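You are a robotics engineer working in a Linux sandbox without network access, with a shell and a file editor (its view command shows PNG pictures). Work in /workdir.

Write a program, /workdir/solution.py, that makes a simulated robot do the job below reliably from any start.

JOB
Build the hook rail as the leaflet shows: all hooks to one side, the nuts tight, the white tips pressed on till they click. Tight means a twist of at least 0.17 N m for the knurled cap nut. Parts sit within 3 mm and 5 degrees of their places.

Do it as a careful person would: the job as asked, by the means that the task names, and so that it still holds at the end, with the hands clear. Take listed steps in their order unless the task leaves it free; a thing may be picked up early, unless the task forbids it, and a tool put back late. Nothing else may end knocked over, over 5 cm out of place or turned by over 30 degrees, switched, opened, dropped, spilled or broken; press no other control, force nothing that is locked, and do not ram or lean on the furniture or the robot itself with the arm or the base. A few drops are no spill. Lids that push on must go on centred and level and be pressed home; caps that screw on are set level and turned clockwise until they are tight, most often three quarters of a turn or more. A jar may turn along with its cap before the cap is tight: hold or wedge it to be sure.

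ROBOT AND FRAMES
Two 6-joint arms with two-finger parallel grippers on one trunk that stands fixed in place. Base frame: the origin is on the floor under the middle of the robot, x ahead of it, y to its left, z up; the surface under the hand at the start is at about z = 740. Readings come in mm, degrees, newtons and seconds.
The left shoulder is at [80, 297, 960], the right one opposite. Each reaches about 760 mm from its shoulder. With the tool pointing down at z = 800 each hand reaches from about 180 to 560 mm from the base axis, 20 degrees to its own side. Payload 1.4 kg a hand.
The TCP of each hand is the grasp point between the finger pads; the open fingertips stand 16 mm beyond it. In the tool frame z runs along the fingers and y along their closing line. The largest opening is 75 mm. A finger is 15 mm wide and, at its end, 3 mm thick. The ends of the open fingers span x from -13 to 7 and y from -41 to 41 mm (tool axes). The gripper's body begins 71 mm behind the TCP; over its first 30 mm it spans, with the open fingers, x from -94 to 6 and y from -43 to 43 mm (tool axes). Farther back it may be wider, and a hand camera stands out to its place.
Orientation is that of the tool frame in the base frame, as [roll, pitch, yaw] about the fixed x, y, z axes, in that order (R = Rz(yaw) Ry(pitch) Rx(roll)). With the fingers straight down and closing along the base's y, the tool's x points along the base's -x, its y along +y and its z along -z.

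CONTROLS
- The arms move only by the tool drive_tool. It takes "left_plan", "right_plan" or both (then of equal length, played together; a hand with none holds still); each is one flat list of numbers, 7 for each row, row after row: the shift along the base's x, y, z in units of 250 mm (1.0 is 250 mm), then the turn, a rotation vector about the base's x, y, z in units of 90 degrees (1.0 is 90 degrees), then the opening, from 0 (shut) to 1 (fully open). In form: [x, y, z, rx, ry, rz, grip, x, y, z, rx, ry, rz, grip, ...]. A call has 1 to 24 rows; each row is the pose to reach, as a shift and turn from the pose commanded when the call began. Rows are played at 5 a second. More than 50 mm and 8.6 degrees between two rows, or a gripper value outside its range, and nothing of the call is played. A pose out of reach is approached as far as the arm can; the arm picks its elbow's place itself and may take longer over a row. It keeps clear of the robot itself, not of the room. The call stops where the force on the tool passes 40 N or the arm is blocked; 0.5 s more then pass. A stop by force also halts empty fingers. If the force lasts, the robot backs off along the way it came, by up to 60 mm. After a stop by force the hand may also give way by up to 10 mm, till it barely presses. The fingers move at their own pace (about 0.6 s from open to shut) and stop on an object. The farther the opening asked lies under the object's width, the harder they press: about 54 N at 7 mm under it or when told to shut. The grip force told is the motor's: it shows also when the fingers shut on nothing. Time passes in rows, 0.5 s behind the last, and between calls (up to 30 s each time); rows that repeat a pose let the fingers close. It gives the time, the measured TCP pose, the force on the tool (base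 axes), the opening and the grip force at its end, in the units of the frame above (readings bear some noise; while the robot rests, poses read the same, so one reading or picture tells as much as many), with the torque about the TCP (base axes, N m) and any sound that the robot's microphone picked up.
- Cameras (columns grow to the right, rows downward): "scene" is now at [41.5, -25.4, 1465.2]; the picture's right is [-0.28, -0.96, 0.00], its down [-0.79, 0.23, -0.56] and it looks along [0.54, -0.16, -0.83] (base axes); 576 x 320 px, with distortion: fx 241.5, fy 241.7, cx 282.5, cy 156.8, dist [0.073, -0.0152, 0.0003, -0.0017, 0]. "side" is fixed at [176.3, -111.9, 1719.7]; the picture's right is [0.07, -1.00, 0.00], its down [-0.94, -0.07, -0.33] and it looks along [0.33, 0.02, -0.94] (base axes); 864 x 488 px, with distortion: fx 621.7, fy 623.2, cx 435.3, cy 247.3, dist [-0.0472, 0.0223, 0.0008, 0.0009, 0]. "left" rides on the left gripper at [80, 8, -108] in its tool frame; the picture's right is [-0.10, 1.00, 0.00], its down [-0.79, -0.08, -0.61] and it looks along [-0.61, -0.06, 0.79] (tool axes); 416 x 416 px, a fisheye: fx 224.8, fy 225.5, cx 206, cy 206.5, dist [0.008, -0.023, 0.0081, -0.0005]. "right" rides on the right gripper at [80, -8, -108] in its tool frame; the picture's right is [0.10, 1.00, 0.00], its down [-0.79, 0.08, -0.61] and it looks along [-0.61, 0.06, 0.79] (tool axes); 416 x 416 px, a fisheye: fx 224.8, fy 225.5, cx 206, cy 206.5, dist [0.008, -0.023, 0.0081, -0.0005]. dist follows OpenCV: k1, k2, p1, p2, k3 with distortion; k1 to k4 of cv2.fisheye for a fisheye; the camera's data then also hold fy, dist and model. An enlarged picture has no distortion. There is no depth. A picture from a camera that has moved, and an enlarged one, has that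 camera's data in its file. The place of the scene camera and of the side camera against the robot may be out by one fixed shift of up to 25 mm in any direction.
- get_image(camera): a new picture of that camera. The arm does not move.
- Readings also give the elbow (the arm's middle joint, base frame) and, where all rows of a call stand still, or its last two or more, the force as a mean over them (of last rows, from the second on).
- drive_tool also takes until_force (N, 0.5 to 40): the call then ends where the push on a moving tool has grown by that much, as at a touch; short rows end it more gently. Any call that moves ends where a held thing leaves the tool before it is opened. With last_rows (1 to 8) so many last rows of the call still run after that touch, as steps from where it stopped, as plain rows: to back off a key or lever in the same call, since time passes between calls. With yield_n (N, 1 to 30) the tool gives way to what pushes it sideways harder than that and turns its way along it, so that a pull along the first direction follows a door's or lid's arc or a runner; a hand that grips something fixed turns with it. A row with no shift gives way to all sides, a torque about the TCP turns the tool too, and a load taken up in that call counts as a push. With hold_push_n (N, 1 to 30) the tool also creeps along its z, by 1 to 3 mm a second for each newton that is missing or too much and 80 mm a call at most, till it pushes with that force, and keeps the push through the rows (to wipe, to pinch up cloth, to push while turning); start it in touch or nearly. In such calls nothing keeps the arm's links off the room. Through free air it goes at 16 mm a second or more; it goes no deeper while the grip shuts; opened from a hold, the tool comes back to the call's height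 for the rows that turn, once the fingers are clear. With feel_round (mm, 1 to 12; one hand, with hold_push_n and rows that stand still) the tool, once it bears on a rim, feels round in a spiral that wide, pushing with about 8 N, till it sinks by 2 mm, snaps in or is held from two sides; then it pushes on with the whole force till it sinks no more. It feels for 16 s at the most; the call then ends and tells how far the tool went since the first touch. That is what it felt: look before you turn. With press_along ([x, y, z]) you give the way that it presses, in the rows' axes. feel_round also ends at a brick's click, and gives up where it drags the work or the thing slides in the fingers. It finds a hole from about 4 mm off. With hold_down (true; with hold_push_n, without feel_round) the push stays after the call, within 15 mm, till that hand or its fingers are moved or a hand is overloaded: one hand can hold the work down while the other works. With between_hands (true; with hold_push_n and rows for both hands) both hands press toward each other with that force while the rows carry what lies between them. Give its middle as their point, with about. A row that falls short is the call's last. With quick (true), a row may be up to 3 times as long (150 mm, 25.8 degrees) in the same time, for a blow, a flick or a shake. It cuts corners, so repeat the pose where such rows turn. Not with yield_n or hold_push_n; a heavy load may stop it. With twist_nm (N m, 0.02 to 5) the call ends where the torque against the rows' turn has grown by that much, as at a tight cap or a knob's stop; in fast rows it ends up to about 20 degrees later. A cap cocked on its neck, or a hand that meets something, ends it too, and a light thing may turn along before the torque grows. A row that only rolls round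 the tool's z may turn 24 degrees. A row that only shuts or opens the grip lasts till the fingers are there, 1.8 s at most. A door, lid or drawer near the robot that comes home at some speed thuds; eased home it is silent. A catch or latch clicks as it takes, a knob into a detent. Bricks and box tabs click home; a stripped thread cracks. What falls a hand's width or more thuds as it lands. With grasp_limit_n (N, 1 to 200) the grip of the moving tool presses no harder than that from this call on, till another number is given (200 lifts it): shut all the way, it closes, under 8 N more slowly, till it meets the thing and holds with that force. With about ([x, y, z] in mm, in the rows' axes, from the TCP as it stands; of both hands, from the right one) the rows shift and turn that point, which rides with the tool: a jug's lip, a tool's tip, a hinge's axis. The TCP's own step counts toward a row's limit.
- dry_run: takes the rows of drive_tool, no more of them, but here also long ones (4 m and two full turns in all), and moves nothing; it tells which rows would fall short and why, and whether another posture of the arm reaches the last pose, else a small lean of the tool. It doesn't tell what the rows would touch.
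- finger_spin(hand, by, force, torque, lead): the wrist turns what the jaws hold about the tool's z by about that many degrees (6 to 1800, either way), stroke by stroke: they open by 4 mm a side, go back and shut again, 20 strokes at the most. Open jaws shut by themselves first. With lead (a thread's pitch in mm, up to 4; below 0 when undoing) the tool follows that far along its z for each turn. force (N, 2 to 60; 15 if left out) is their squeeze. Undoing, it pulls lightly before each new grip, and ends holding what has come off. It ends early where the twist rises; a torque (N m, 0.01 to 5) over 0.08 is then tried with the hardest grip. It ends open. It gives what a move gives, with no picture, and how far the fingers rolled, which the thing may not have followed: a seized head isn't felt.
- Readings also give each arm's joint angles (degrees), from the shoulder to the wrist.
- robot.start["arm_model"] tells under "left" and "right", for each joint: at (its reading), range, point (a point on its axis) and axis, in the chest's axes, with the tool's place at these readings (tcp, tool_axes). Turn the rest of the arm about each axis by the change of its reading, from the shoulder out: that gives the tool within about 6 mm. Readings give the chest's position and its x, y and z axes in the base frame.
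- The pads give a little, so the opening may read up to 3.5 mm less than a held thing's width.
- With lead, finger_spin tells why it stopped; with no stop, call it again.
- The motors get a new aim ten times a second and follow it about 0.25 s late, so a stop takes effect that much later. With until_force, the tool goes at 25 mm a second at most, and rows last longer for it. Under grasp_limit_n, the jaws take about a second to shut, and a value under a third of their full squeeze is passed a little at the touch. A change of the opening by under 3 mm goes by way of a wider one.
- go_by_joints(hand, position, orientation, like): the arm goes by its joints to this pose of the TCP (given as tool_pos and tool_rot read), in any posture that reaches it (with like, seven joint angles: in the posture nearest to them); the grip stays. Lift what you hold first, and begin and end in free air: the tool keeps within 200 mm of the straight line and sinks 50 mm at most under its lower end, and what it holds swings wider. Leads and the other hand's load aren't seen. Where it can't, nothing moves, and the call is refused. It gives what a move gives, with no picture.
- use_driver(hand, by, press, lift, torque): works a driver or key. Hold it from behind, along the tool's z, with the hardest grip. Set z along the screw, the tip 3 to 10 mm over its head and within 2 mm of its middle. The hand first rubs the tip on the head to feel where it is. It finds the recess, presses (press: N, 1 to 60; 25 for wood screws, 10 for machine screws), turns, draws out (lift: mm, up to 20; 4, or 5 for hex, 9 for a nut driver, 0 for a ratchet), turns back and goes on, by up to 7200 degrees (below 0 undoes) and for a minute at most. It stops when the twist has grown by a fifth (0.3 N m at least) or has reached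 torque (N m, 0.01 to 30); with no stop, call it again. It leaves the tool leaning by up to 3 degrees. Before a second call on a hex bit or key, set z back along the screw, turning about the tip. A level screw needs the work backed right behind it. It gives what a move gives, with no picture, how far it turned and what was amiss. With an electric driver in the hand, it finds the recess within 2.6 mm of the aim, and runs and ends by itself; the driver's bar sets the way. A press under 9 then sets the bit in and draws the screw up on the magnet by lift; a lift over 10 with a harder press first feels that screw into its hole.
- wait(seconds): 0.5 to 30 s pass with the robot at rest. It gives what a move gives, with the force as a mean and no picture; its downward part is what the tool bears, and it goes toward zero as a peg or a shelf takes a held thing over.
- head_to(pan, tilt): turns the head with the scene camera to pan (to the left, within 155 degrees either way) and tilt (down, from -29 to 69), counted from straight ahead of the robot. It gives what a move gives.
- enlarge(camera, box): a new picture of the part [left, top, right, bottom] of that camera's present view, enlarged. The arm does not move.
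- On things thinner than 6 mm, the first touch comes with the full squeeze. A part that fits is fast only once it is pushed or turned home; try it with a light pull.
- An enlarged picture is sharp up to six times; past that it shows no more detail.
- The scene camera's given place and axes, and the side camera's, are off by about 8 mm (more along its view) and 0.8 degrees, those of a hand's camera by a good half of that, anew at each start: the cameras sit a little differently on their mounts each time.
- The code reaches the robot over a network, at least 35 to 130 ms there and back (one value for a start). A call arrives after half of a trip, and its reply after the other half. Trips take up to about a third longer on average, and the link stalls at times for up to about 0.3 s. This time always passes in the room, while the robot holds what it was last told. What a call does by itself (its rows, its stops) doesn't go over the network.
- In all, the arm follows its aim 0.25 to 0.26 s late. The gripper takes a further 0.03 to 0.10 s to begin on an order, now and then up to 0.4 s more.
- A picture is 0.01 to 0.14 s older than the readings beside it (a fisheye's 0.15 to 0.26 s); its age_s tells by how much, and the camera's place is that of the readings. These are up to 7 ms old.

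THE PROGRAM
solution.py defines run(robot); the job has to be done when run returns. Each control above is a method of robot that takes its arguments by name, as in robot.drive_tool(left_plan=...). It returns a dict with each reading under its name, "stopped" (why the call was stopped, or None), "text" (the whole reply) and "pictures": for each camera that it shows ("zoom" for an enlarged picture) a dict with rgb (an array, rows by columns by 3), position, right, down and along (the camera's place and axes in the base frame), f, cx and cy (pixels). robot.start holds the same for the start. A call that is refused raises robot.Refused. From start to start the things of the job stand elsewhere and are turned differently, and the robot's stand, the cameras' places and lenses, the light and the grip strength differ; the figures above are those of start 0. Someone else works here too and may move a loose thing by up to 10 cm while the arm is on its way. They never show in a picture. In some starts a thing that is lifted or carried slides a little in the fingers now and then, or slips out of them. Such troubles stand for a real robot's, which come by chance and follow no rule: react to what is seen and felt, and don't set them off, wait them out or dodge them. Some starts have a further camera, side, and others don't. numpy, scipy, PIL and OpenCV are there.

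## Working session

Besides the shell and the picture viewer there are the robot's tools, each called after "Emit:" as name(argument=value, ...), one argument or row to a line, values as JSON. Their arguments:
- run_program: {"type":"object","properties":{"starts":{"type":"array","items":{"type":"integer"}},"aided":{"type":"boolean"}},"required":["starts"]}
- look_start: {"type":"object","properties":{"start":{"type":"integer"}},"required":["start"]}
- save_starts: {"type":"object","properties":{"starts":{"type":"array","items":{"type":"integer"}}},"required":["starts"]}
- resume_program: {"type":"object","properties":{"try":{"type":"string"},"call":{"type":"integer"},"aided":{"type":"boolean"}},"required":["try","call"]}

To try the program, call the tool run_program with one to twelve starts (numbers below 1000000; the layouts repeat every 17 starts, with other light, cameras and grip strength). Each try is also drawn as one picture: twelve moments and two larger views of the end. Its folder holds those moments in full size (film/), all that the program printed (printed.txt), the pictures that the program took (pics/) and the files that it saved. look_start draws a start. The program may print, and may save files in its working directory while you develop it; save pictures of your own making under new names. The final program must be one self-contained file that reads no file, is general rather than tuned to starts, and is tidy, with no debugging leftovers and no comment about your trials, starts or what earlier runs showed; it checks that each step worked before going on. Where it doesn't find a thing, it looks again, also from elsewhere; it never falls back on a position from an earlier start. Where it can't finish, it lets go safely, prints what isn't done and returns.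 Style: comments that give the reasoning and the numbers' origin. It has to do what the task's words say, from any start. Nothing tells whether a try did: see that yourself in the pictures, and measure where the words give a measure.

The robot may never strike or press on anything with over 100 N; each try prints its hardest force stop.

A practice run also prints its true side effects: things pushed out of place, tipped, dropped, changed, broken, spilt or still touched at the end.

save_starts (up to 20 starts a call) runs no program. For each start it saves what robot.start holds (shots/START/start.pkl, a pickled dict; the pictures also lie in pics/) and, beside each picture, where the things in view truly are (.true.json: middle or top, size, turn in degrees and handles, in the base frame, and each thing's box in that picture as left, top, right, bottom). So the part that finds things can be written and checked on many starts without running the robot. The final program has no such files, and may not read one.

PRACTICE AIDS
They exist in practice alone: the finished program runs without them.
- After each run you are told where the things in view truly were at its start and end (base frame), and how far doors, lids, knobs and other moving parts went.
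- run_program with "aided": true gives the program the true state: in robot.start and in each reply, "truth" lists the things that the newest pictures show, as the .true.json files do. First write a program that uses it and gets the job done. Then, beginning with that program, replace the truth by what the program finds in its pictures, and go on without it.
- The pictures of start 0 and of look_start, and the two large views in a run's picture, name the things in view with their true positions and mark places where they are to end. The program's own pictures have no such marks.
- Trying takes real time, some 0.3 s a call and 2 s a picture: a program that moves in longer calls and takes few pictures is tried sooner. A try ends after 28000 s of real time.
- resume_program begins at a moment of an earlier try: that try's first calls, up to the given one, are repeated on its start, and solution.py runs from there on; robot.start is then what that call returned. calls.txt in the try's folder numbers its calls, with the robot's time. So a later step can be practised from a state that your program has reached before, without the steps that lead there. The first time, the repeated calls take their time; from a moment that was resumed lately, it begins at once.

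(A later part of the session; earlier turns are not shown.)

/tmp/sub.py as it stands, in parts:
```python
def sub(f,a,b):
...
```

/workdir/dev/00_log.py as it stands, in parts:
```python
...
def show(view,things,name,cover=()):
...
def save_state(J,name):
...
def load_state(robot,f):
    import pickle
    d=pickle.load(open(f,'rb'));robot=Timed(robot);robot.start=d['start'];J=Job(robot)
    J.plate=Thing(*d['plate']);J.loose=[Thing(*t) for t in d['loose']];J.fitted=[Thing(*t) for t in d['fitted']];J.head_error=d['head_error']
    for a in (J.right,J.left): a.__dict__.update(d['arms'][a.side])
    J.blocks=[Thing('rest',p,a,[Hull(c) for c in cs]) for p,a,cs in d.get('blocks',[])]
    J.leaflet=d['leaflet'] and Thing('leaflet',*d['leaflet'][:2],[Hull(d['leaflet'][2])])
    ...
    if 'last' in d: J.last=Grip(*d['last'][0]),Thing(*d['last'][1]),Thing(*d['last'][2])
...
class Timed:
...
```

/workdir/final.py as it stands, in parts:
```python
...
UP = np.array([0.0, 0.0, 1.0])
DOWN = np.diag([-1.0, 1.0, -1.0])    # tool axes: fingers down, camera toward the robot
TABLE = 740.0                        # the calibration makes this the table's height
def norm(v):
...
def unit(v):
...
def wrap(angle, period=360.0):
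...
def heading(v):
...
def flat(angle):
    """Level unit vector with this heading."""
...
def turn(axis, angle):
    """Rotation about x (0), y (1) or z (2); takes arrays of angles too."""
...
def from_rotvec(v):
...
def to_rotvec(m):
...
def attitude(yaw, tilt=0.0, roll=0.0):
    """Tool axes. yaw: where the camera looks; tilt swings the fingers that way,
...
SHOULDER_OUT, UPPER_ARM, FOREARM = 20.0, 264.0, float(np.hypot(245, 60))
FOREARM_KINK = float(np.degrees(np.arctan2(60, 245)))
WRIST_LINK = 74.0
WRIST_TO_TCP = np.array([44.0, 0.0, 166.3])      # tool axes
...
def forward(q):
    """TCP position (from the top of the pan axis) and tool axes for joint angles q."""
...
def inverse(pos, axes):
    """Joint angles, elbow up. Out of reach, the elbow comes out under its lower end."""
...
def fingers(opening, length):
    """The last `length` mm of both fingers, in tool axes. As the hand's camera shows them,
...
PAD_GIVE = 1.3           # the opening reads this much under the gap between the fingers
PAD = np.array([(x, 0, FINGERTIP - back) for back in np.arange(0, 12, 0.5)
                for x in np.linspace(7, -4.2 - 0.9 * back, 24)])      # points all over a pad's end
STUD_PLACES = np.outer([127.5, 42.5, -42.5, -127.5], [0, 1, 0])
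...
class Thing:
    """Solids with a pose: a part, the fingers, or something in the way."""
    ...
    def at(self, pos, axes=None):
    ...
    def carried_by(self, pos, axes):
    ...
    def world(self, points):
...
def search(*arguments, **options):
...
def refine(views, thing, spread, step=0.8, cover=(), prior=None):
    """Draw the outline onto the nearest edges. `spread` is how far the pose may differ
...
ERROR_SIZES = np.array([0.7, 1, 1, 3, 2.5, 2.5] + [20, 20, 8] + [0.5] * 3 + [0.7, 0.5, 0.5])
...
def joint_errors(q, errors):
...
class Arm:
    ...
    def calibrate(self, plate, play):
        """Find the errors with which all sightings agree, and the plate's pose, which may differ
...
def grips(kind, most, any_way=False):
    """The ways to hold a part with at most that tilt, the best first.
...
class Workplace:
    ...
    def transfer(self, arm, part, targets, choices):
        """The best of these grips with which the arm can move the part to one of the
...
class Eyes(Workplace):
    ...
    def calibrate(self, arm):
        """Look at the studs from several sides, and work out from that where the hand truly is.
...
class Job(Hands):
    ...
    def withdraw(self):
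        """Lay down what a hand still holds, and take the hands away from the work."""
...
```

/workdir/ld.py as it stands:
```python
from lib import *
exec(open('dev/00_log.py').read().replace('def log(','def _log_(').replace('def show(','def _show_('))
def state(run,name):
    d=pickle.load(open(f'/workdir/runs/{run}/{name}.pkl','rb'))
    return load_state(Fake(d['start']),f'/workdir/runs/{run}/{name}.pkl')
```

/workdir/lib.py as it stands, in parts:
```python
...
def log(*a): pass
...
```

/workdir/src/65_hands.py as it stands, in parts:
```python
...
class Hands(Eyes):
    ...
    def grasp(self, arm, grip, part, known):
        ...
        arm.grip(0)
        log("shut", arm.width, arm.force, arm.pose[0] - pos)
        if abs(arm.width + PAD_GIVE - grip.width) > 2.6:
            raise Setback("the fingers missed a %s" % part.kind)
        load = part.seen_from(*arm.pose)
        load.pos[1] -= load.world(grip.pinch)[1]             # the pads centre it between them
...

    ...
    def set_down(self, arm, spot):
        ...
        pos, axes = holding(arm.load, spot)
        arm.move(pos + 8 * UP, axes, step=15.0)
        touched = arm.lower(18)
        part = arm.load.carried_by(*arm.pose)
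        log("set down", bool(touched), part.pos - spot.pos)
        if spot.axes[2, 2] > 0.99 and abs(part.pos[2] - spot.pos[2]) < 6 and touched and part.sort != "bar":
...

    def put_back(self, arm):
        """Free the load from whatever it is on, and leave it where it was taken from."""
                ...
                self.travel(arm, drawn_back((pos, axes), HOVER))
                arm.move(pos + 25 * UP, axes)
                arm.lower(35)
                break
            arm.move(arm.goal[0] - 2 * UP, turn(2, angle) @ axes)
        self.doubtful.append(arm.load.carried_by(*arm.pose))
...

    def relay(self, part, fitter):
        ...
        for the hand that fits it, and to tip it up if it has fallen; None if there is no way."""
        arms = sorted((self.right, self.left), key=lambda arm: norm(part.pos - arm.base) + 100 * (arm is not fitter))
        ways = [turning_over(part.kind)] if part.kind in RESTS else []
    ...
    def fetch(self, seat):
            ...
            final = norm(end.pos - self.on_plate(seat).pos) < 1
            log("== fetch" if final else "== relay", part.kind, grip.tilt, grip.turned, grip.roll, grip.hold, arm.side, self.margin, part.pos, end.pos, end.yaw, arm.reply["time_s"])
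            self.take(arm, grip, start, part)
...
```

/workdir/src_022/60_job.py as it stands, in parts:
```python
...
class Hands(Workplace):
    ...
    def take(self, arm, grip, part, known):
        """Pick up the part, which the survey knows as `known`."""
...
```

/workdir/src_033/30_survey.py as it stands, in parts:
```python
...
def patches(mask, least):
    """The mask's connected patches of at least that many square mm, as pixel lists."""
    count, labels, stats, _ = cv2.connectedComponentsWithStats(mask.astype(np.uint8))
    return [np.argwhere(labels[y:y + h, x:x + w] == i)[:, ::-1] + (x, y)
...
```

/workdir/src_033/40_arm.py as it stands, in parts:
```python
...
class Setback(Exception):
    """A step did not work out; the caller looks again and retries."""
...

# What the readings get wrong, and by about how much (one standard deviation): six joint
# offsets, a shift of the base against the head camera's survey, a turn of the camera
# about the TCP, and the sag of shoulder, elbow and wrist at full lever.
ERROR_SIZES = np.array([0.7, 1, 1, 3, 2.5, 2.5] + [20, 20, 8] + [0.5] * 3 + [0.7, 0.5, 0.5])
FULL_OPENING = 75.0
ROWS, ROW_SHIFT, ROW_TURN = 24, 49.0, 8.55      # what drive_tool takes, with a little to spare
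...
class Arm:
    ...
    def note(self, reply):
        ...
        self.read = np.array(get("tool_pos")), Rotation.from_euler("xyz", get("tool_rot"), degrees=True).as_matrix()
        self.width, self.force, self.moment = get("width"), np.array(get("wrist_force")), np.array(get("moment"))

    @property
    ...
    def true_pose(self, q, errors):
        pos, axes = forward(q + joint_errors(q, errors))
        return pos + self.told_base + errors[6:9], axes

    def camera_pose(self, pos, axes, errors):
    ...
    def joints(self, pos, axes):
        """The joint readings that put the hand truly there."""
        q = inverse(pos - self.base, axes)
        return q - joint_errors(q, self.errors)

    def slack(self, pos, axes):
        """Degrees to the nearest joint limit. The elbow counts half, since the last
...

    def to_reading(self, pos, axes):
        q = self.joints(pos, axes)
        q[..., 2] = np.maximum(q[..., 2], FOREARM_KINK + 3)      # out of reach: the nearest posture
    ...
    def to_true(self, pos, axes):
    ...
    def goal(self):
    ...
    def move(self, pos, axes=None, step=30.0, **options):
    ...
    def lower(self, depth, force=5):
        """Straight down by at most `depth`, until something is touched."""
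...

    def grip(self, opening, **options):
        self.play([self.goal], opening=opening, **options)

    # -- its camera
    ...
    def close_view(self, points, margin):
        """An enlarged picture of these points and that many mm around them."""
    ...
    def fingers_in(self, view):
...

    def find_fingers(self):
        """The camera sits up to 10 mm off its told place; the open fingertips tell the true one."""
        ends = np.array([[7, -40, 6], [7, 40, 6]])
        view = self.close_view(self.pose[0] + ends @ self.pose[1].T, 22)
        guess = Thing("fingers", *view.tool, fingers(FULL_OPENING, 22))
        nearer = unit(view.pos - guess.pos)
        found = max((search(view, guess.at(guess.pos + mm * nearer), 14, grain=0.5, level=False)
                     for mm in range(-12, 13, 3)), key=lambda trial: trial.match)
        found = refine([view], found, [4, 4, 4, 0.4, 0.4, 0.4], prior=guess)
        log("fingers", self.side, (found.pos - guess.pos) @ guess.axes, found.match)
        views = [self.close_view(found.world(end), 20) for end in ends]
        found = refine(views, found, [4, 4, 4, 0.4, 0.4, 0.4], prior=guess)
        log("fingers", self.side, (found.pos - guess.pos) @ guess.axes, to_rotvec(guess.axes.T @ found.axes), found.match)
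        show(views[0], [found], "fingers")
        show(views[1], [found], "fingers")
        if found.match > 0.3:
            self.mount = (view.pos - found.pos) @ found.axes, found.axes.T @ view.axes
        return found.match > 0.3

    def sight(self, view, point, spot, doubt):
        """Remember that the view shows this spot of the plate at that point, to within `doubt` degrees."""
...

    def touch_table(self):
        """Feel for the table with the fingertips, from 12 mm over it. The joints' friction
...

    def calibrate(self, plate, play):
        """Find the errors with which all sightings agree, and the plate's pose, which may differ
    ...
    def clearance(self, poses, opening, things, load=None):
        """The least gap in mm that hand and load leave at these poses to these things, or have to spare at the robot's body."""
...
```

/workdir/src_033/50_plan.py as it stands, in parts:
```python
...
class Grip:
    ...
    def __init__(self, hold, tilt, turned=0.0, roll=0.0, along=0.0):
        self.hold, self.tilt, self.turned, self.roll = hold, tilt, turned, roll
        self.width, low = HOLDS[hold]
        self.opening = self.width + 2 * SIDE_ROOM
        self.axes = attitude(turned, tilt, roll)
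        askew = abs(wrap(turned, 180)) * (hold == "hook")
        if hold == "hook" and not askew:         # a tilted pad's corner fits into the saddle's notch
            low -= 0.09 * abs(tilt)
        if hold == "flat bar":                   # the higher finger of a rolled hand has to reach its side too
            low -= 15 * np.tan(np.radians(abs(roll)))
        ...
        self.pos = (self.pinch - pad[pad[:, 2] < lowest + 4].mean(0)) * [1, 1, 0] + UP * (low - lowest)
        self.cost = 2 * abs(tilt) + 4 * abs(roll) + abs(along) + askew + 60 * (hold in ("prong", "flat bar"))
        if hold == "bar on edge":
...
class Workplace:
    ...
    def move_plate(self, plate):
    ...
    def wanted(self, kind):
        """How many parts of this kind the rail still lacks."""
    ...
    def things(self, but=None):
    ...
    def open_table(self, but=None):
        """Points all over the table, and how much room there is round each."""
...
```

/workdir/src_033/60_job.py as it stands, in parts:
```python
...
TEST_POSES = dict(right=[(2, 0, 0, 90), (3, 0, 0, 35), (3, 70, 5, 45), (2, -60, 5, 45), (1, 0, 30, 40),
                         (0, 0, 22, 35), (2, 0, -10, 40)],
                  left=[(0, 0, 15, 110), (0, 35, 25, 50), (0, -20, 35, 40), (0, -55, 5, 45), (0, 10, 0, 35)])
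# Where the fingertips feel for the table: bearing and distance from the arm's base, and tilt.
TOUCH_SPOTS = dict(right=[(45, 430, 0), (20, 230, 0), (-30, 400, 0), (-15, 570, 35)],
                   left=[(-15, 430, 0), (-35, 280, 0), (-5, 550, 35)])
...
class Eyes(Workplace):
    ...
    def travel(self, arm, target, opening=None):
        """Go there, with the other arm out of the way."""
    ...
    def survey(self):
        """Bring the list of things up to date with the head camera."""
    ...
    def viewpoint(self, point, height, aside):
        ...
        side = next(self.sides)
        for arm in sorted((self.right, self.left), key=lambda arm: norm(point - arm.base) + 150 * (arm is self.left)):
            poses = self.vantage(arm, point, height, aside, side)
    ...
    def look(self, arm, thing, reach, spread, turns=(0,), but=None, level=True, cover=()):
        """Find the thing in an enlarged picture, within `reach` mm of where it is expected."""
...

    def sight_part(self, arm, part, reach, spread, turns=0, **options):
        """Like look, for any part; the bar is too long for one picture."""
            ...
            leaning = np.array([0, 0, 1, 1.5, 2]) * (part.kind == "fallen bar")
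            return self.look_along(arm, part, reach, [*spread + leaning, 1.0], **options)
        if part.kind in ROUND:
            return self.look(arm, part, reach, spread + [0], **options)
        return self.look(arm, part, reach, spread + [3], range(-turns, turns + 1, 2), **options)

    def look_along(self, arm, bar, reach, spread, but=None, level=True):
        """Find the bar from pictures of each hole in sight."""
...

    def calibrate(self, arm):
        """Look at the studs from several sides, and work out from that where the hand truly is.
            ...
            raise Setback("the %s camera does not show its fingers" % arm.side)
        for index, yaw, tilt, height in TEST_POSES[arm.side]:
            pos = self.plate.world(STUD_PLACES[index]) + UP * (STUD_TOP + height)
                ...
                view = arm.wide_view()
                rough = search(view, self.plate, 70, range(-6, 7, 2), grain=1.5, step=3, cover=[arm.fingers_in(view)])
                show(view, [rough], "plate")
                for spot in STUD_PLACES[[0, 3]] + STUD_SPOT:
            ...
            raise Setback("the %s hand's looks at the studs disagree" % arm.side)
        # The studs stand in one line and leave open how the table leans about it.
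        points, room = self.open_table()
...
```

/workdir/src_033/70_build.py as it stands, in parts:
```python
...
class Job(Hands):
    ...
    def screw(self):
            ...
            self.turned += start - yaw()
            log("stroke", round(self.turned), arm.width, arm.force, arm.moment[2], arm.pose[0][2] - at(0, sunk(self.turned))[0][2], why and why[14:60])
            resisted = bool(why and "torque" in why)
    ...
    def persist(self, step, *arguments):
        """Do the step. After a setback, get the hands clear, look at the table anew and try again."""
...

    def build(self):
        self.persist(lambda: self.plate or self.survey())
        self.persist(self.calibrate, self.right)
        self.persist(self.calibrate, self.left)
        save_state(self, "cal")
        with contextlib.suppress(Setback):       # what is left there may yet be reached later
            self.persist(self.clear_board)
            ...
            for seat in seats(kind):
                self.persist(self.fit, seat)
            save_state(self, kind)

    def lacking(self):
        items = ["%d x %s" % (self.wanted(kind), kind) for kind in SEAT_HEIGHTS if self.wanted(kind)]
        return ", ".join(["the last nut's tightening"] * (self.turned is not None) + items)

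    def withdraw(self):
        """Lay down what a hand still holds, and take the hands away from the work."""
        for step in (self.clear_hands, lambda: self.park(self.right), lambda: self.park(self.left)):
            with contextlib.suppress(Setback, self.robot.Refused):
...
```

```bash
cd /workdir && cat > tcal.py <<'EOF'
from ld import *
import re
def data(run):
    J=state(run,'cal')
    L=open(f'runs/{run}/log.txt').read().split('\n')
    out={};side='right';T=[]
    num=lambda l:[float(x) for x in re.findall(r'-?\d+\.?\d*',l)]
    surveyed=None
    for i,l in enumerate(L):
        if l.startswith('survey') and surveyed is None: surveyed=np.array(num(l[l.rindex('['):]))
        if l.startswith('cal right') or l.startswith('cal left'): side=l.split()[1];T=[]
        elif l.startswith('table') and not L[i+1].startswith('table'): T.append(num(L[i-1] if L[i-1].startswith('table') else l)[:3])
        elif l.startswith('cal ['): out[side]=np.array(T)
        if l.startswith('STATE'): break
    D=[]
    for arm in (J.right,J.left):
        final=arm.errors.copy()
        plate=J.plate.at(surveyed) if arm is J.right else J.plate
        play=2.4 if arm is J.right else .15
        arm.touches=[];arm.calibrate(plate,play)
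        touches=[]
        for p in out[arm.side]:
            tilt=35 if norm((p-arm.base)[:2])>490 else 0
            touches.append(arm.joints(p,attitude(heading(p-arm.base),tilt)))
        D.append(dict(run=run,side=arm.side,base=arm.told_base,mount=arm.mount,sight=arm.sightings,touches=np.array(touches),plate=(plate.pos,plate.axes),play=play,final=final))
    return D
D=[]
for d in sorted(glob.glob('runs/026_start*')+glob.glob('runs/03[03]_start*')):
    r=d[5:]
    if r in('033_start126','033_start122','026_start44'): continue
    try: D+=data(r)
    except Exception as e: print(r,repr(e))
pickle.dump(D,open('caldata.pkl','wb'));print(len(D))
EOF
cat > tcal2.py <<'EOF'
from lib import *
D=pickle.load(open('caldata.pkl','rb'))
def model(d,sizes,touches,tz=.5):
    sizes=np.array(sizes,float);n=len(sizes)
    joints,seen,spots,doubts=(np.array(c) for c in zip(*d['sight']));rays=unit(seen)
    P,A=d['plate'];play=d['play']
    def pose(q,e):
        pos,axes=forward(q+joint_errors(q,e))
        R=from_rotvec([e[15],e[16],0])
        pos=pos@R.T;axes=R@axes
        return pos+d['base']+e[6:9],axes
    def over(q,e):
        pos,axes=pose(np.reshape(q,(-1,6)),e)
        return pos[:,2]+(axes[:,2]@PAD.T).min(1)-TABLE
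    def misses(x):
        e=x[:n]*sizes;pos,axes=pose(joints,e)
        axes=axes@from_rotvec(e[9:12]);pos,axes=pos+axes@d['mount'][0],axes@d['mount'][1]
        y=x[n:];W=spots@(turn(2,.7*play*y[3])@A).T+P+play*y[:3]*[1,1,.7]
        miss=np.einsum("ni,nij->nj",W-pos,axes)-seen
        miss=(miss-.95*(miss*rays).sum(1)[:,None]*rays)/(np.radians(doubts)*norm(seen))[:,None]
        return np.r_[(miss/(1+(norm(miss)[:,None]/3)**2)**.25).ravel(),over(touches,e)/tz,x]
    fit=least_squares(misses,np.r_[np.r_[d['final'],0,0]/sizes,np.zeros(4)])
    ev=-fit.cost-.5*np.linalg.slogdet(fit.jac.T@fit.jac)[1]-len(touches)*np.log(tz)
    return ev,fit.x[:n]*sizes,over
if __name__=='__main__':
  for lean in (1e-3,.15,.3,.6):
    sizes=np.r_[ERROR_SIZES,lean,lean]
    E=[];res=[];loo=[];leans=[]
    for d in D:
        ev,e,over=model(d,sizes,d['touches']);E.append(ev);res+=list(over(d['touches'],e));leans.append(e[15:])
        if d['side']=='right':
            ev,e,over=model(d,sizes,d['touches'][1:]);loo.append(over(d['touches'][0],e)[0])
    print(lean,'evidence',np.sum(E).round(1),'res',np.std(res).round(2),'loo',np.mean(loo).round(2),np.std(loo).round(2),'lean',np.std(leans,0).round(2),np.mean(leans[::2],0).round(2),np.mean(leans[1::2],0).round(2),flush=True)
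EOF
OMP_NUM_THREADS=1 timeout 250 python3 tcal.py; OMP_NUM_THREADS=1 timeout 300 python3 tcal2.py
```

```text
66
0.001 evidence -4224.0 res 0.83 loo 1.78 2.31 lean [0. 0.] [-0. -0.] [ 0. -0.]
0.15 evidence -3809.6 res 0.31 loo 0.3 1.71 lean [0.27 0.07] [-0.18 -0.07] [ 0.27 -0.14]
0.3 evidence -3715.7 res 0.25 loo -0.48 1.53 lean [0.36 0.13] [-0.19 -0.14] [ 0.41 -0.21]
0.6 evidence -3714.0 res 0.23 loo -0.8 1.5 lean [0.4  0.26] [-0.19 -0.23] [ 0.46 -0.25]
```

```bash
cd /workdir && cat > tcal3.py <<'EOF'
from lib import *
D=pickle.load(open('caldata.pkl','rb'))
base=dict(j=[.7,1,1,3,2.5,2.5],shift=[20,20,8],cam=[.5]*3,sag=[.7,.5,.5],lean=[.4,.3])
def fw(q,l):
    upper=np.radians(q[...,1]);fore=np.radians(q[...,1]+q[...,2]-FOREARM_KINK);pitch=q[...,1]+q[...,2]+q[...,3];link=np.radians(pitch)
    out=SHOULDER_OUT+l[0]+(UPPER_ARM+l[1])*np.sin(upper)+(FOREARM+l[2])*np.sin(fore)+(WRIST_LINK+l[3])*np.sin(link)
    up=(UPPER_ARM+l[1])*np.cos(upper)+(FOREARM+l[2])*np.cos(fore)+(WRIST_LINK+l[3])*np.cos(link)
    axes=turn(2,q[...,0])@turn(1,pitch-180)@turn(0,q[...,4])@turn(2,q[...,5])@DOWN
    return flat(q[...,0])*out[...,None]+UP*up[...,None]+axes@(WRIST_TO_TCP+l[4:7]),axes
def model(d,spec,touches,tz=.5):
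    names=list(spec);sizes=np.concatenate([spec[k] for k in names]).astype(float);n=len(sizes)
    cuts=np.cumsum([0]+[len(spec[k]) for k in names])
    un=lambda e:{k:e[a:b] for k,a,b in zip(names,cuts,cuts[1:])}
    joints,seen,spots,doubts=(np.array(c) for c in zip(*d['sight']));rays=unit(seen)
    P,A=d['plate'];play=d['play']
    def pose(q,e):
        x=np.zeros(q.shape)+e['j'];x[...,1:4]+=np.sin(np.radians(np.cumsum(q[...,1:4],-1)))*e['sag']
        if 'scale' in e: x=x+(q-[0,40,80,60,0,0])/60*e['scale']
        pos,axes=fw(q+x,e.get('len',np.zeros(7)))
        if 'twist' in e:
            R=from_rotvec(flat(q[...,0])*e['twist'][0]);pos=np.einsum('nij,nj->ni',R,pos);axes=R@axes
        if 'tool' in e: 
            axes=axes@from_rotvec(e['tool'])
        R=from_rotvec([*e['lean'],0]);pos=pos@R.T;axes=R@axes
        return pos+d['base']+e['shift'],axes
    def over(q,e):
        pos,axes=pose(np.reshape(q,(-1,6)),e)
        return pos[:,2]+(axes[:,2]@PAD.T).min(1)-TABLE
    def misses(x):
        e=un(x[:n]*sizes);pos,axes=pose(joints,e)
        axes=axes@from_rotvec(e['cam']);pos,axes=pos+axes@(d['mount'][0]+e.get('cpos',0)),axes@d['mount'][1]
        y=x[n:];W=spots@(turn(2,.7*play*y[3])@A).T+P+play*y[:3]*[1,1,.7]
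        miss=np.einsum("ni,nij->nj",W-pos,axes)-seen
        miss=(miss-.95*(miss*rays).sum(1)[:,None]*rays)/(np.radians(doubts)*norm(seen))[:,None]
        return np.r_[(miss/(1+(norm(miss)[:,None]/3)**2)**.25).ravel(),over(touches,e)/tz,x]
    fit=least_squares(misses,np.r_[d['final']/sizes[:15],np.zeros(n-11)])
    ev=-fit.cost-.5*np.linalg.slogdet(fit.jac.T@fit.jac)[1]-len(touches)*np.log(tz)
    return ev,un(fit.x[:n]*sizes),over
def test(name,tz=.5,**kw):
    spec=dict(base,**kw);E=[];loo=[];P=[]
    for d in D:
        ev,e,over=model(d,spec,d['touches'],tz);E.append(ev);P.append(e)
        if d['side']=='right':
            ev,e,over=model(d,spec,d['touches'][1:],tz);loo.append(over(d['touches'][0],e)[0])
    print(name,'ev R',np.sum(E[::2]).round(1),'L',np.sum(E[1::2]).round(1),'loo',np.mean(loo).round(2),np.std(loo).round(2))
    for k in kw or spec:
        a=np.array([p[k] for p in P]);print('    ',k,'R',a[::2].mean(0).round(2),a[::2].std(0).round(2),'L',a[1::2].mean(0).round(2),a[1::2].std(0).round(2),flush=True)
if sys.argv[1]=='a':
    test('base');test('len',len=[1.5]*7);test('scale',scale=[.4]*6);test('tz',tz=.3)
else:
    test('twist',twist=[.4]);test('tool',tool=[.5]*3);test('cpos',cpos=[.7]*3);test('nosag',sag=[.01]*3)
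EOF
(OMP_NUM_THREADS=1 timeout 280 python3 tcal3.py a > a.txt &  OMP_NUM_THREADS=1 timeout 280 python3 tcal3.py b > b.txt; wait); cat a.txt b.txt
```

```text
base ev R -2349.3 L -1357.5 loo -0.65 1.52
     j R [-0.02  0.3   0.28 -0.23 -0.43 -1.42] [0.12 0.45 0.74 2.02 1.43 2.13] L [ 0.19  0.08  0.11  0.98 -0.08 -0.04] [0.46 0.28 0.32 2.05 1.37 1.52]
     shift R [4.83 0.39 2.3 ] [16.69 12.87  1.88] L [ 3.41 -0.96  0.45] [13.58 12.33  3.23]
     cam R [-0.33 -0.9  -0.27] [0.27 0.27 0.43] L [ 0.2  -0.26  0.03] [0.33 0.31 0.23]
     sag R [-0.06  0.66  0.18] [0.23 0.24 0.23] L [0.14 0.01 0.06] [0.24 0.15 0.22]
     lean R [-0.2  -0.13] [0.23 0.14] L [ 0.47 -0.15] [0.19 0.11]
len ev R -1911.1 L -1350.7 loo -0.15 1.32
     len R [-0.06  0.24 -0.45 -0.38 -2.05  0.24 -0.53] [0.45 0.65 0.39 0.28 0.65 0.6  0.26] L [ 0.1  -0.21  0.09 -0.15 -0.68  0.11 -0.16] [0.2  0.31 0.41 0.25 0.85 0.75 0.48]
scale ev R -2350.1 L -1376.7 loo -0.9 1.53
     scale R [ 0.26  0.01  0.06  0.07  0.34 -0.09] [0.21 0.11 0.18 0.07 0.1  0.18] L [ 0.01  0.   -0.02 -0.03  0.16  0.11] [0.14 0.09 0.13 0.11 0.29 0.13]
tz ev R -2358.6 L -1354.6 loo -0.58 1.54
     j R [-0.01  0.38  0.33 -0.35 -0.43 -1.43] [0.12 0.51 0.72 2.08 1.43 2.13] L [ 0.19  0.07  0.11  0.97 -0.08 -0.04] [0.46 0.29 0.32 2.08 1.37 1.52]
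     shift R [4.72 0.28 2.54] [16.74 12.91  2.26] L [ 3.34 -0.94  0.39] [13.59 12.35  3.27]
     cam R [-0.32 -0.91 -0.28] [0.27 0.27 0.44] L [ 0.19 -0.25  0.04] [0.34 0.31 0.24]
     sag R [-0.1   0.7   0.17] [0.26 0.24 0.23] L [0.14 0.01 0.07] [0.25 0.15 0.22]
     lean R [-0.16 -0.19] [0.24 0.17] L [ 0.47 -0.15] [0.2  0.11]
twist ev R -2322.6 L -1353.0 loo -0.27 1.49
     twist R [-0.4] [0.25] L [0.14] [0.24]
tool ev R -2324.4 L -1361.6 loo -0.61 1.54
     tool R [-0.18 -0.5  -0.17] [0.16 0.15 0.29] L [ 0.14 -0.17  0.  ] [0.21 0.19 0.19]
cpos ev R -1986.9 L -1337.0 loo -0.22 1.35
     cpos R [-1.65  0.21 -0.04] [0.52 0.43 0.13] L [-0.42  0.02  0.22] [0.56 0.34 0.2 ]
nosag ev R -2365.6 L -1330.7 loo -0.5 1.58
     sag R [ 0.  0. -0.] [0. 0. 0.] L [0. 0. 0.] [0. 0. 0.]
```

```bash
cd /workdir && python3 - <<'EOF'
s=open('tcal3.py').read()
s=s.replace("pos,axes=fw(q+x,e.get('len',np.zeros(7)))","pos,axes=fw(q+x,e.get('len',np.zeros(7))+np.r_[0,0,0,0,SX[0]+e.get('tcp',np.zeros(3))[0],e.get('tcp',np.zeros(3))[1:]])")
s=s[:s.index("if sys.argv[1]")]+'''
SX=[0]
if sys.argv[1]=='a':
    for v in (-2,-2.6,-3.2): SX[0]=v;test('sx%.1f'%v,lean=[.4,.3])
    SX[0]=-2.6;test('all');test('tcp',tcp=[.7,.7,.7]);test('twist',twist=[.3])
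else:
    SX[0]=-2.6;test('len',len=[1.]*7);test('scale',scale=[.3]*6);test('sag',sag=[.3]*3);test('j',j=[.5,.5,.5,2.5,2,2]);test('cam',cam=[.3]*3)
'''
open('tcal3.py','w').write(s)
EOF
(OMP_NUM_THREADS=1 timeout 280 python3 tcal3.py a > a.txt &  OMP_NUM_THREADS=1 timeout 280 python3 tcal3.py b > b.txt; wait); cat a.txt b.txt
```

```text
sx-2.0 ev R -1862.3 L -1396.4 loo -0.16 1.37
     lean R [-0.15 -0.14] [0.23 0.13] L [ 0.61 -0.05] [0.21 0.09]
sx-2.6 ev R -1881.3 L -1484.1 loo 0.02 1.35
     lean R [-0.14 -0.15] [0.23 0.14] L [ 0.64 -0.02] [0.21 0.09]
sx-3.2 ev R -1979.5 L -1603.0 loo 0.18 1.34
     lean R [-0.12 -0.15] [0.23 0.15] L [0.68 0.01] [0.22 0.09]
all ev R -1881.3 L -1484.1 loo 0.02 1.35
     j R [-0.03 -0.09  0.52  0.15  0.13 -1.15] [0.13 0.34 0.57 2.09 1.41 2.14] L [ 0.09  0.61  0.14  0.86 -0.9  -0.14] [0.48 0.36 0.37 2.06 1.32 1.5 ]
     shift R [ 5.13 -1.12  1.3 ] [16.37 13.06  1.7 ] L [6.17 1.17 3.05] [14.25 11.86  4.34]
     cam R [-0.07 -0.08 -0.1 ] [0.25 0.28 0.44] L [ 0.07  0.05 -0.19] [0.35 0.28 0.16]
     sag R [0.37 0.3  0.35] [0.19 0.2  0.18] L [-0.14 -0.05  0.08] [0.28 0.2  0.25]
     lean R [-0.14 -0.15] [0.23 0.14] L [ 0.64 -0.02] [0.21 0.09]
tcp ev R -1847.3 L -1381.5 loo -0.01 1.33
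     tcp R [ 0.35  0.16 -0.23] [0.52 0.44 0.11] L [ 0.98  0.17 -0.43] [0.49 0.32 0.2 ]
twist ev R -1882.0 L -1477.8 loo -0.1 1.34
     twist R [0.07] [0.16] L [-0.19] [0.13]
len ev R -1857.6 L -1365.9 loo -0.02 1.31
     len R [-0.08  0.04 -0.23 -0.24  0.37  0.2  -0.39] [0.28 0.43 0.23 0.16 0.59 0.53 0.15] L [ 0.07 -0.15  0.02 -0.1   1.19  0.2  -0.56] [0.09 0.21 0.21 0.13 0.63 0.51 0.29]
scale ev R -1910.1 L -1447.9 loo 0.18 1.4
     scale R [-0.06  0.   -0.09 -0.08 -0.09 -0.  ] [0.16 0.06 0.1  0.04 0.08 0.1 ] L [ 0.04 -0.07 -0.05 -0.12 -0.4   0.02] [0.08 0.08 0.11 0.07 0.19 0.13]
sag ev R -1876.7 L -1469.1 loo -0.11 1.37
     sag R [0.21 0.15 0.18] [0.11 0.09 0.12] L [-0.07 -0.04  0.06] [0.11 0.09 0.13]
j ev R -1867.2 L -1469.8 loo 0.12 1.29
     j R [-0.02 -0.01  0.3   0.28  0.12 -1.13] [0.07 0.16 0.33 2.11 1.4  2.12] L [ 0.08  0.28  0.12  0.99 -0.85 -0.13] [0.4  0.16 0.16 2.   1.31 1.49]
cam ev R -1877.6 L -1480.3 loo -0.0 1.36
     cam R [-0.07 -0.07 -0.06] [0.21 0.23 0.26] L [ 0.03  0.03 -0.08] [0.21 0.18 0.08]
```

```bash
cd /workdir && python3 - <<'EOF'
s=open('tcal3.py').read()
s=s.replace("    return ev,un(fit.x[:n]*sizes),over","    y=fit.x[n:];d['out']=(P+play*y[:3]*[1,1,.7],turn(2,.7*play*y[3])@A)\n    return ev,un(fit.x[:n]*sizes),over")
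s=s.replace("        ev,e,over=model(d,spec,d['touches'],tz);E.append(ev);P.append(e)\n","        if d['side']=='left': d['plate']=prev\n        ev,e,over=model(d,spec,d['touches'],tz);E.append(ev);P.append(e);prev=d['out']\n")
s=s[:s.index("if sys.argv[1]")]+'''
SX=[0]
if sys.argv[1]=='a':
    for v in (0,-1.5,-2,-2.5): SX[0]=v;test('sx%.1f'%v,lean=[.4,.3])
    SX[0]=-2;test('all');test('tcp',tcp=[.7,.01,.01]);test('tcp',tcp=[.7,.5,.5])
else:
    SX[0]=-2;base['tcp']=[.7,.5,.5];test('len',len=[1.]*4+[.01]*3);test('scale',scale=[.3]*6);test('sag',sag=[.3]*3);test('j',j=[.5,.5,.5,2.5,2,2]);test('cam',cam=[.3]*3);test('lean',lean=[.4,.15])
'''
open('tcal3.py','w').write(s)
EOF
(OMP_NUM_THREADS=1 timeout 280 python3 tcal3.py a > a.txt &  OMP_NUM_THREADS=1 timeout 280 python3 tcal3.py b > b.txt; wait); cat a.txt b.txt
```

```text
sx0.0 ev R -2349.3 L -1362.3 loo -0.65 1.52
     lean R [-0.2  -0.13] [0.23 0.14] L [ 0.49 -0.15] [0.21 0.1 ]
sx-1.5 ev R -1909.3 L -1327.8 loo -0.31 1.39
     lean R [-0.17 -0.14] [0.23 0.13] L [ 0.49 -0.08] [0.21 0.1 ]
sx-2.0 ev R -1862.3 L -1349.9 loo -0.16 1.37
     lean R [-0.15 -0.14] [0.23 0.13] L [ 0.48 -0.05] [0.21 0.1 ]
sx-2.5 ev R -1872.4 L -1388.6 loo -0.01 1.35
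     lean R [-0.14 -0.15] [0.23 0.14] L [ 0.48 -0.03] [0.21 0.1 ]
all ev R -1862.3 L -1349.9 loo -0.16 1.37
     j R [-0.03 -0.    0.45  0.06 -0.01 -1.21] [0.13 0.36 0.61 2.07 1.41 2.14] L [ 0.14  0.35  0.06  1.02 -0.6  -0.1 ] [0.49 0.33 0.33 2.05 1.33 1.51]
     shift R [ 5.06 -0.75  1.53] [16.44 13.03  1.72] L [4.84 0.53 1.4 ] [14.14 12.16  3.87]
     cam R [-0.14 -0.28 -0.14] [0.26 0.29 0.44] L [ 0.08 -0.04 -0.12] [0.33 0.28 0.19]
     sag R [0.27 0.4  0.32] [0.2  0.2  0.17] L [-0.01 -0.07  0.11] [0.25 0.17 0.24]
     lean R [-0.15 -0.14] [0.23 0.13] L [ 0.48 -0.05] [0.21 0.1 ]
tcp ev R -1845.5 L -1315.8 loo -0.07 1.36
     tcp R [-0.12  0.   -0.  ] [0.53 0.   0.  ] L [ 0.52  0.   -0.  ] [0.53 0.   0.  ]
tcp ev R -1841.9 L -1316.0 loo -0.05 1.34
     tcp R [-0.12  0.12 -0.1 ] [0.53 0.32 0.06] L [ 0.49  0.08 -0.14] [0.51 0.2  0.11]
len ev R -1846.0 L -1318.3 loo -0.09 1.33
     len R [-0.07  0.11 -0.24 -0.27 -0.    0.   -0.  ] [0.28 0.42 0.23 0.16 0.   0.   0.  ] L [ 0.07 -0.12  0.08 -0.12  0.    0.   -0.  ] [0.1  0.19 0.22 0.14 0.   0.   0.  ]
scale ev R -1878.2 L -1336.0 loo 0.02 1.35
     scale R [-0.    0.   -0.06 -0.05 -0.04 -0.04] [0.15 0.06 0.1  0.04 0.04 0.09] L [ 0.01 -0.02 -0.02 -0.06 -0.12  0.03] [0.07 0.06 0.08 0.06 0.12 0.11]
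sag ev R -1835.1 L -1299.7 loo -0.14 1.37
     sag R [0.17 0.2  0.14] [0.1  0.1  0.12] L [ 0.03 -0.03  0.06] [0.09 0.08 0.12]
j ev R -1828.1 L -1292.1 loo 0.04 1.3
     j R [-0.02  0.02  0.28  0.17  0.06 -1.06] [0.08 0.17 0.35 2.09 1.44 2.08] L [ 0.17  0.1   0.05  1.12 -0.38 -0.05] [0.41 0.1  0.12 2.01 1.33 1.47]
cam ev R -1833.0 L -1308.4 loo -0.07 1.34
     cam R [-0.05 -0.19 -0.02] [0.13 0.17 0.11] L [ 0.06 -0.06 -0.02] [0.18 0.16 0.07]
lean ev R -1841.9 L -1318.3 loo -0.04 1.35
     lean R [-0.16 -0.05] [0.24 0.05] L [ 0.47 -0.02] [0.21 0.03]
```

```bash
cd /workdir && cat > e1.py <<'EOF'
from sub import sub
A='src/40_arm.py'
sub(A,'''# What the readings get wrong, and by about how much (one standard deviation): six joint
# offsets, a shift of the base against the head camera's survey, a turn of the camera
# about the TCP, and the sag of shoulder, elbow and wrist at full lever.
ERROR_SIZES = np.array([0.7, 1, 1, 3, 2.5, 2.5] + [20, 20, 8] + [0.5] * 3 + [0.7, 0.5, 0.5])
''','''# What the readings get wrong, and by about how much (one standard deviation): six joint offsets,
# a shift of the base against the head camera's survey, a turn of the camera about the TCP, the sag
# of shoulder, elbow and wrist at full lever, a lean of the pan axis, and a change of FINGER_SHIFT.
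ERROR_SIZES = np.array([0.6, 0.7, 0.7, 3, 2.5, 2.5] + [20, 20, 8] + [0.4] * 3 + [0.45] * 3 + [0.4, 0.25] + [0.8])
FINGER_SHIFT = -1.9      # the fingers' ends lie that far along the tool's x from where `fingers` draws them
''')
sub(A,'''        self.width, self.force, self.moment = get("width"), np.array(get("wrist_force")), np.array(get("moment"))
''','''        self.width, self.force = get("width"), np.array(get("wrist_force"))
''')
sub(A,'''        pos, axes = forward(q + joint_errors(q, errors))
        return pos + self.told_base + errors[6:9], axes
''','''        (pos, axes), lean = forward(q + joint_errors(q, errors)), from_rotvec([*errors[15:17], 0])
        return (pos + axes[..., 0] * (FINGER_SHIFT + errors[17])) @ lean.T + self.told_base + errors[6:9], lean @ axes
''')
sub(A,'''        q = inverse(pos - self.base, axes)
        return q - joint_errors(q, self.errors)
''','''        lean = from_rotvec([*self.errors[15:17], 0])
        q = inverse((pos - self.base - axes[..., 0] * (FINGER_SHIFT + self.errors[17])) @ lean, lean.T @ axes)
        return q - joint_errors(q, self.errors)
''')
sub(A,'''    def to_reading(self, pos, axes):
''','''    def strain(self, point):
        """How far off the point is. Beyond 520 mm the hand has to lean and sees it at a slant, which counts fourfold."""
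        reach = norm((point - self.base)[:2])
        return reach + 3 * max(reach - 520, 0)

    def to_reading(self, pos, axes):
''')
sub(A,'''    def grip(self, opening, **options):
        self.play([self.goal], opening=opening, **options)
''','''    def feel_toward(self, pos):
        """Go toward there until something is touched; gives the readings at the touch, or None.
        The joints' friction can pass for a touch, so one counts only where a second push gets no farther."""
        last = None
        for _ in range(6):
            if not self.move(pos, step=4.0, until_force=5):
                break
            log("table", self.pose[0], self.force)
            if last and norm(last[0] - self.read[0]) < 1.7:
                return last
            last = self.read
        return None

    def grip(self, opening):
        self.play([self.goal], opening=opening)
''')
s=open(A).read()
a=s.index('    def find_fingers(self):');b=s.index('    def sight(self, view')
s=s[:a]+'''    def find_fingers(self):
        """The camera sits up to 20 mm off its told place; the open fingertips tell the true one.
        Gives how well they match, and the camera's pose in tool axes."""
        ends, spread = np.array([[7, -40, 6], [7, 40, 6]]), [8, 8, 8, 0.4, 0.4, 0.4]
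        view = self.close_view(self.pose[0] + ends @ self.pose[1].T, 26)
        guess = Thing("fingers", *view.tool, fingers(FULL_OPENING, 22))
        nearer = unit(view.pos - guess.pos)
        found = max((search(view, guess.at(guess.pos + mm * nearer), 22, grain=0.5, level=False)
                     for mm in range(-27, 28, 3)), key=lambda trial: trial.match)
        found = refine([view], found, spread, prior=guess)
        log("fingers", self.side, (found.pos - guess.pos) @ guess.axes, found.match)
        views = [self.close_view(found.world(end), 20) for end in ends]
        found = refine(views, found, spread, prior=guess)
        log("fingers", self.side, (found.pos - guess.pos) @ guess.axes, to_rotvec(guess.axes.T @ found.axes), found.match)
        show(views[0], [found], "fingers")
        show(views[1], [found], "fingers")
        return found.match, ((view.pos - found.pos) @ found.axes, found.axes.T @ view.axes)

'''+s[b:]
a=s.index('    def touch_table(self):');b=s.index('    def calibrate(self, plate')
s=s[:a]+'''    def touch_table(self, pos):
        """Feel for the table with the fingertips, which should meet it with the hand at `pos`."""
        start, touch = self.goal[0], self.feel_toward(pos - 12 * UP)
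        height = touch and self.to_true(*touch)[0][2] - pos[2]
        self.move(start)
        if touch and height > 9:         # more than the looks at the studs leave open
            raise Setback("the fingers met something that lies on the table")
        if touch:
            self.touches.append(inverse(touch[0] - self.told_base, touch[1]))

'''+s[b:]
open(A,'w').write(s)

J='src/60_job.py'
sub(J,'''right=[(45, 430, 0), (20, 230, 0), (-30, 400, 0), (-15, 570, 35)],''','''right=[(35, 570, 35), (45, 430, 0), (20, 230, 0), (-30, 400, 0), (-15, 570, 35)],''')
sub(J,'''key=lambda arm: norm(point - arm.base) + 150 * (arm is self.left)):''','''key=lambda arm: arm.strain(point) + 150 * (arm is self.left)):''')
sub(J,'''    def look_along(self, arm, bar, reach, spread, but=None, level=True):''','''    def look_along(self, arm, bar, reach, spread, level):''')
sub(J,'''    def sight_part(self, arm, part, reach, spread, turns=0, **options):''','''    def sight_part(self, arm, part, reach, spread, turns=0, but=None, level=True):''')
sub(J,'''[*spread + leaning, 1.0], **options)''','''[*spread + leaning, 1.0], level)''')
sub(J,'''            return self.look(arm, part, reach, spread + [0], **options)
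        return self.look(arm, part, reach, spread + [3], range(-turns, turns + 1, 2), **options)''','''            return self.look(arm, part, reach, spread + [0], (0,), but, level)
        return self.look(arm, part, reach, spread + [3], range(-turns, turns + 1, 2), but, level)''')
s=open(J).read()
a=s.index('    def calibrate(self, arm):')
s=s[:a]+'''    def find_mount(self, arm):
        """Find out how the hand's camera sits. The black fingertips show best against bare wood, which there
        is beside the plate. Half their outline or more matches when both are found, a third with only one."""
        arm.mount, tries = arm.told_mount, []
        for bearing in (-25, -50, 0, 25):
            pose = arm.base * [1, 1, 0] + flat(bearing) * 280 + UP * (TABLE + 170), attitude(bearing)
            self.travel(arm, pose, opening=FULL_OPENING)
            tries.append(arm.find_fingers())
            if tries[-1][0] > 0.46:
                break
        match, mount = max(tries, key=lambda found: found[0])
        if match < 0.3:
            raise Setback("the %s camera does not show its fingers" % arm.side)
        arm.mount = mount

    def feel_table(self, arm):
        """Touch the table at some bare spots. The studs stand in one line, and leave open how it leans about that."""
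        points, room = self.open_table()
        for bearing, reach, tilt in TOUCH_SPOTS[arm.side]:
            costs = norm((points - arm.base - flat(bearing) * reach)[:, :2]) + 5 * np.maximum(50 - room, 0)
            for point in points[np.argsort(costs)[:30]]:
                axes = attitude(heading(point - arm.base), tilt)
                pos = point - UP * (PAD @ axes[2]).min()
                above = pos + 30 * UP, axes
                if arm.slack(*above) > 6 and arm.clearance([(pos, axes)], 10, self.things()) > 20:
                    self.travel(arm, above, opening=10)
                    arm.touch_table(pos)
                    break

    def calibrate(self, arm):
        """Look at the studs from several sides, and work out from that where the hand truly is.
        The right hand also improves on the plate's place; the left goes by that."""
        play = 2.4 if arm is self.right else 0.15
        surveyed, arm.sightings, arm.touches = self.plate, [], []
        arm.errors = np.r_[np.zeros(6), self.right.errors[6:9] * (arm is self.left), np.zeros(9)]
        self.find_mount(arm)
'''+s[s.index('        for index, yaw, tilt, height in TEST_POSES[arm.side]:'):s.index("        # The studs stand in one line and leave open")]+'''        self.feel_table(arm)
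        self.move_plate(arm.calibrate(surveyed, play))
        log("cal", arm.errors, self.plate.pos, arm.misfits)
'''
s=s.replace('''                rough = search(view, self.plate, 70, range(-6, 7, 2), grain=1.5, step=3, cover=[arm.fingers_in(view)])
''','''                rough = search(view, self.plate, 70, range(-6, 7, 2), 1.5, 3, [arm.fingers_in(view)] + self.fitted)
''')
open(J,'w').write(s)

H='src/65_hands.py'
sub(H,'''        if abs(arm.width + PAD_GIVE - grip.width) > 2.6:
            raise Setback("the fingers missed a %s" % part.kind)
''','''        # A hook's saddle is 2 mm wider than its hub. Caught askew, it turns the hook and soon slips.
        if not -2.6 < arm.width + PAD_GIVE - grip.width < (1.2 if grip.askew else 2.6):
            raise Setback("the fingers missed a %s" % part.kind)
''')
sub(H,'''        arm.move(pos + 8 * UP, axes, step=15.0)
        touched = arm.lower(18)
        part = arm.load.carried_by(*arm.pose)
''','''        arm.move(pos + 8 * UP, axes, step=5.0, until_force=12)
        touched = arm.lower(18)
        part = arm.load.carried_by(*arm.pose)
        if part.pos[2] > spot.pos[2] + 9:
            raise Setback("something is in the way where a %s is to stand" % part.sort)
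''')
sub(H,'''                arm.move(pos + 25 * UP, axes)
                arm.lower(35)
                break
''','''                arm.feel_toward(pos - 10 * UP)
                break
''')
sub(H,'''key=lambda arm: norm(part.pos - arm.base) + 100 * (arm is not fitter))''','''key=lambda arm: arm.strain(part.pos) + 100 * (arm is not fitter))''')

P='src/50_plan.py'
sub(P,'''        self.hold, self.tilt, self.turned, self.roll = hold, tilt, turned, roll
''','''        self.hold, self.tilt, self.turned = hold, tilt, turned
''')
sub(P,'''        askew = abs(wrap(turned, 180)) * (hold == "hook")
        if hold == "hook" and not askew:         # a tilted pad's corner fits into the saddle's notch
            low -= 0.09 * abs(tilt)
''','''        self.askew = abs(wrap(turned, 180)) * (hold == "hook")
        if hold == "hook":       # a tilted pad's corner fits into the saddle's notch, unless it is askew
            low += 0.6 if self.askew else -0.09 * abs(tilt)
''')
sub(P,'''abs(along) + askew + 60''','''abs(along) + self.askew + 60''')
sub('src/65_hands.py','grip.turned, grip.roll, grip.hold','grip.turned, 0, grip.hold')
sub('src/70_build.py','arm.force, arm.moment[2], ','arm.force, ')
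sub('src/30_survey.py','    count, labels, stats, _ =','    _, labels, stats, _ =')

B='src/70_build.py'
sub(B,'''        self.persist(self.calibrate, self.right)
        self.persist(self.calibrate, self.left)
        save_state(self, "cal")
''','''        self.calibrate_both()
        save_state(self, "cal")
''')
sub(B,'''    def build(self):
''','''    def calibrate_both(self):
        for arm in (self.right, self.left):
            self.persist(self.calibrate, arm)

    def build(self):
''')
sub(B,'''                self.persist(self.fit, seat)
            save_state''','''                try:
                    self.persist(self.fit, seat)
                except Setback:
                    # So many setbacks may come from the calibration. It can be done anew until nuts hide the studs.
                    if self.wanted("nut") < len(STUD_PLACES):
                        raise
                    self.persist(self.clear_hands)
                    self.calibrate_both()
                    self.persist(self.fit, seat)
            save_state''')
sub('dev/00_log.py',"    for a in (J.right,J.left): a.__dict__.update(d['arms'][a.side])\n","    for a in (J.right,J.left): a.__dict__.update(d['arms'][a.side]);a.errors=np.r_[a.errors,0,0,1.9][:18]\n")
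EOF
python3 e1.py && grep -n "\.grip(\|\.roll\|\.moment" src/*.py dev/*.py | cut -c1-140; ls dev; cat build.sh; grep -h "set down" runs/03[03]_start*/log.txt runs/026_start*/log.txt | awk '{print $NF}' | tr -d ']' | sort -n | uniq -c | tail -20
```

```text
src/65_hands.py:45:        arm.grip(0)
src/65_hands.py:80:        arm.grip(opening)
src/70_build.py:206:            arm.grip(TURNING_OPENING)
src/70_build.py:220:            arm.grip(0)
dev/00_log.py:27:        g=J.last[0];d['last']=((g.hold,g.tilt,g.turned,g.roll),T(J.last[1]),T(J.last[2]))
dev/e1.py:16:        R.grip(g.opening);R.move(*drawn_back(R.goal,HOVER))
dev/e10.py:18:            arm.load=None;arm.grip(40);arm.grip(40)
dev/e11.py:18:            arm.load=None;arm.grip(40);arm.grip(40)
00_log.py
collect1.py
e1.py
e10.py
e11.py
e2.py
e3.py
e4.py
e5.py
e6.py
e7.py
e8.py
e9.py
main.py
#!/bin/bash
# build.sh [dev file]: src/*.py (+ dev main) -> solution.py
cd /workdir; cat src/*.py $@ > solution.py; python3 -m py_compile solution.py
      1 3.4
      3 3.5
      2 3.6
      2 3.7
      4 3.8
      4 3.9
      1 4.2
      2 4.3
      2 4.4
      1 4.5
      3 4.6
      1 4.7
      2 4.8
      2 4.9
      3 5.4
      2 5.6
      1 5.9
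      2 6.1
      1 6.3
      1 23.5
```

```bash
cd /workdir && python3 - <<'EOF'
from sub import sub
sub('src/60_job.py','arm.clearance([(pos, axes)], 10, self.things()) > 20','arm.clearance([(pos, axes), above], 10, self.things()) > 20')
EOF
cat > dev/e12.py <<'EOF'

def run(robot):
    import os
    global print
    print=log
    try:
        log(os.getcwd())
        J=Job(Timed(robot))
        J.persist(lambda: J.plate or J.survey())
        J.calibrate_both()
        save_state(J,'cal')
        for side,part in ((J.right,max(J.loose,key=lambda p:(p.kind=='spacer')*(p.pos[1]+p.pos[0]) if p.pos[1]<130 else 0)),):
            plan=J.transfer(side,part,[(0,part)],grips(part.kind,44))
            log('plan',part.pos,plan and plan[0].tilt)
            if plan:
                J.take(side,plan[0],plan[1],part)
                J.put_back(side)
        J.withdraw()
        log('END')
    except Exception:
        import traceback;log('FAILED',traceback.format_exc())
EOF
./build.sh dev/00_log.py dev/e12.py
```

```text
(no output)
```

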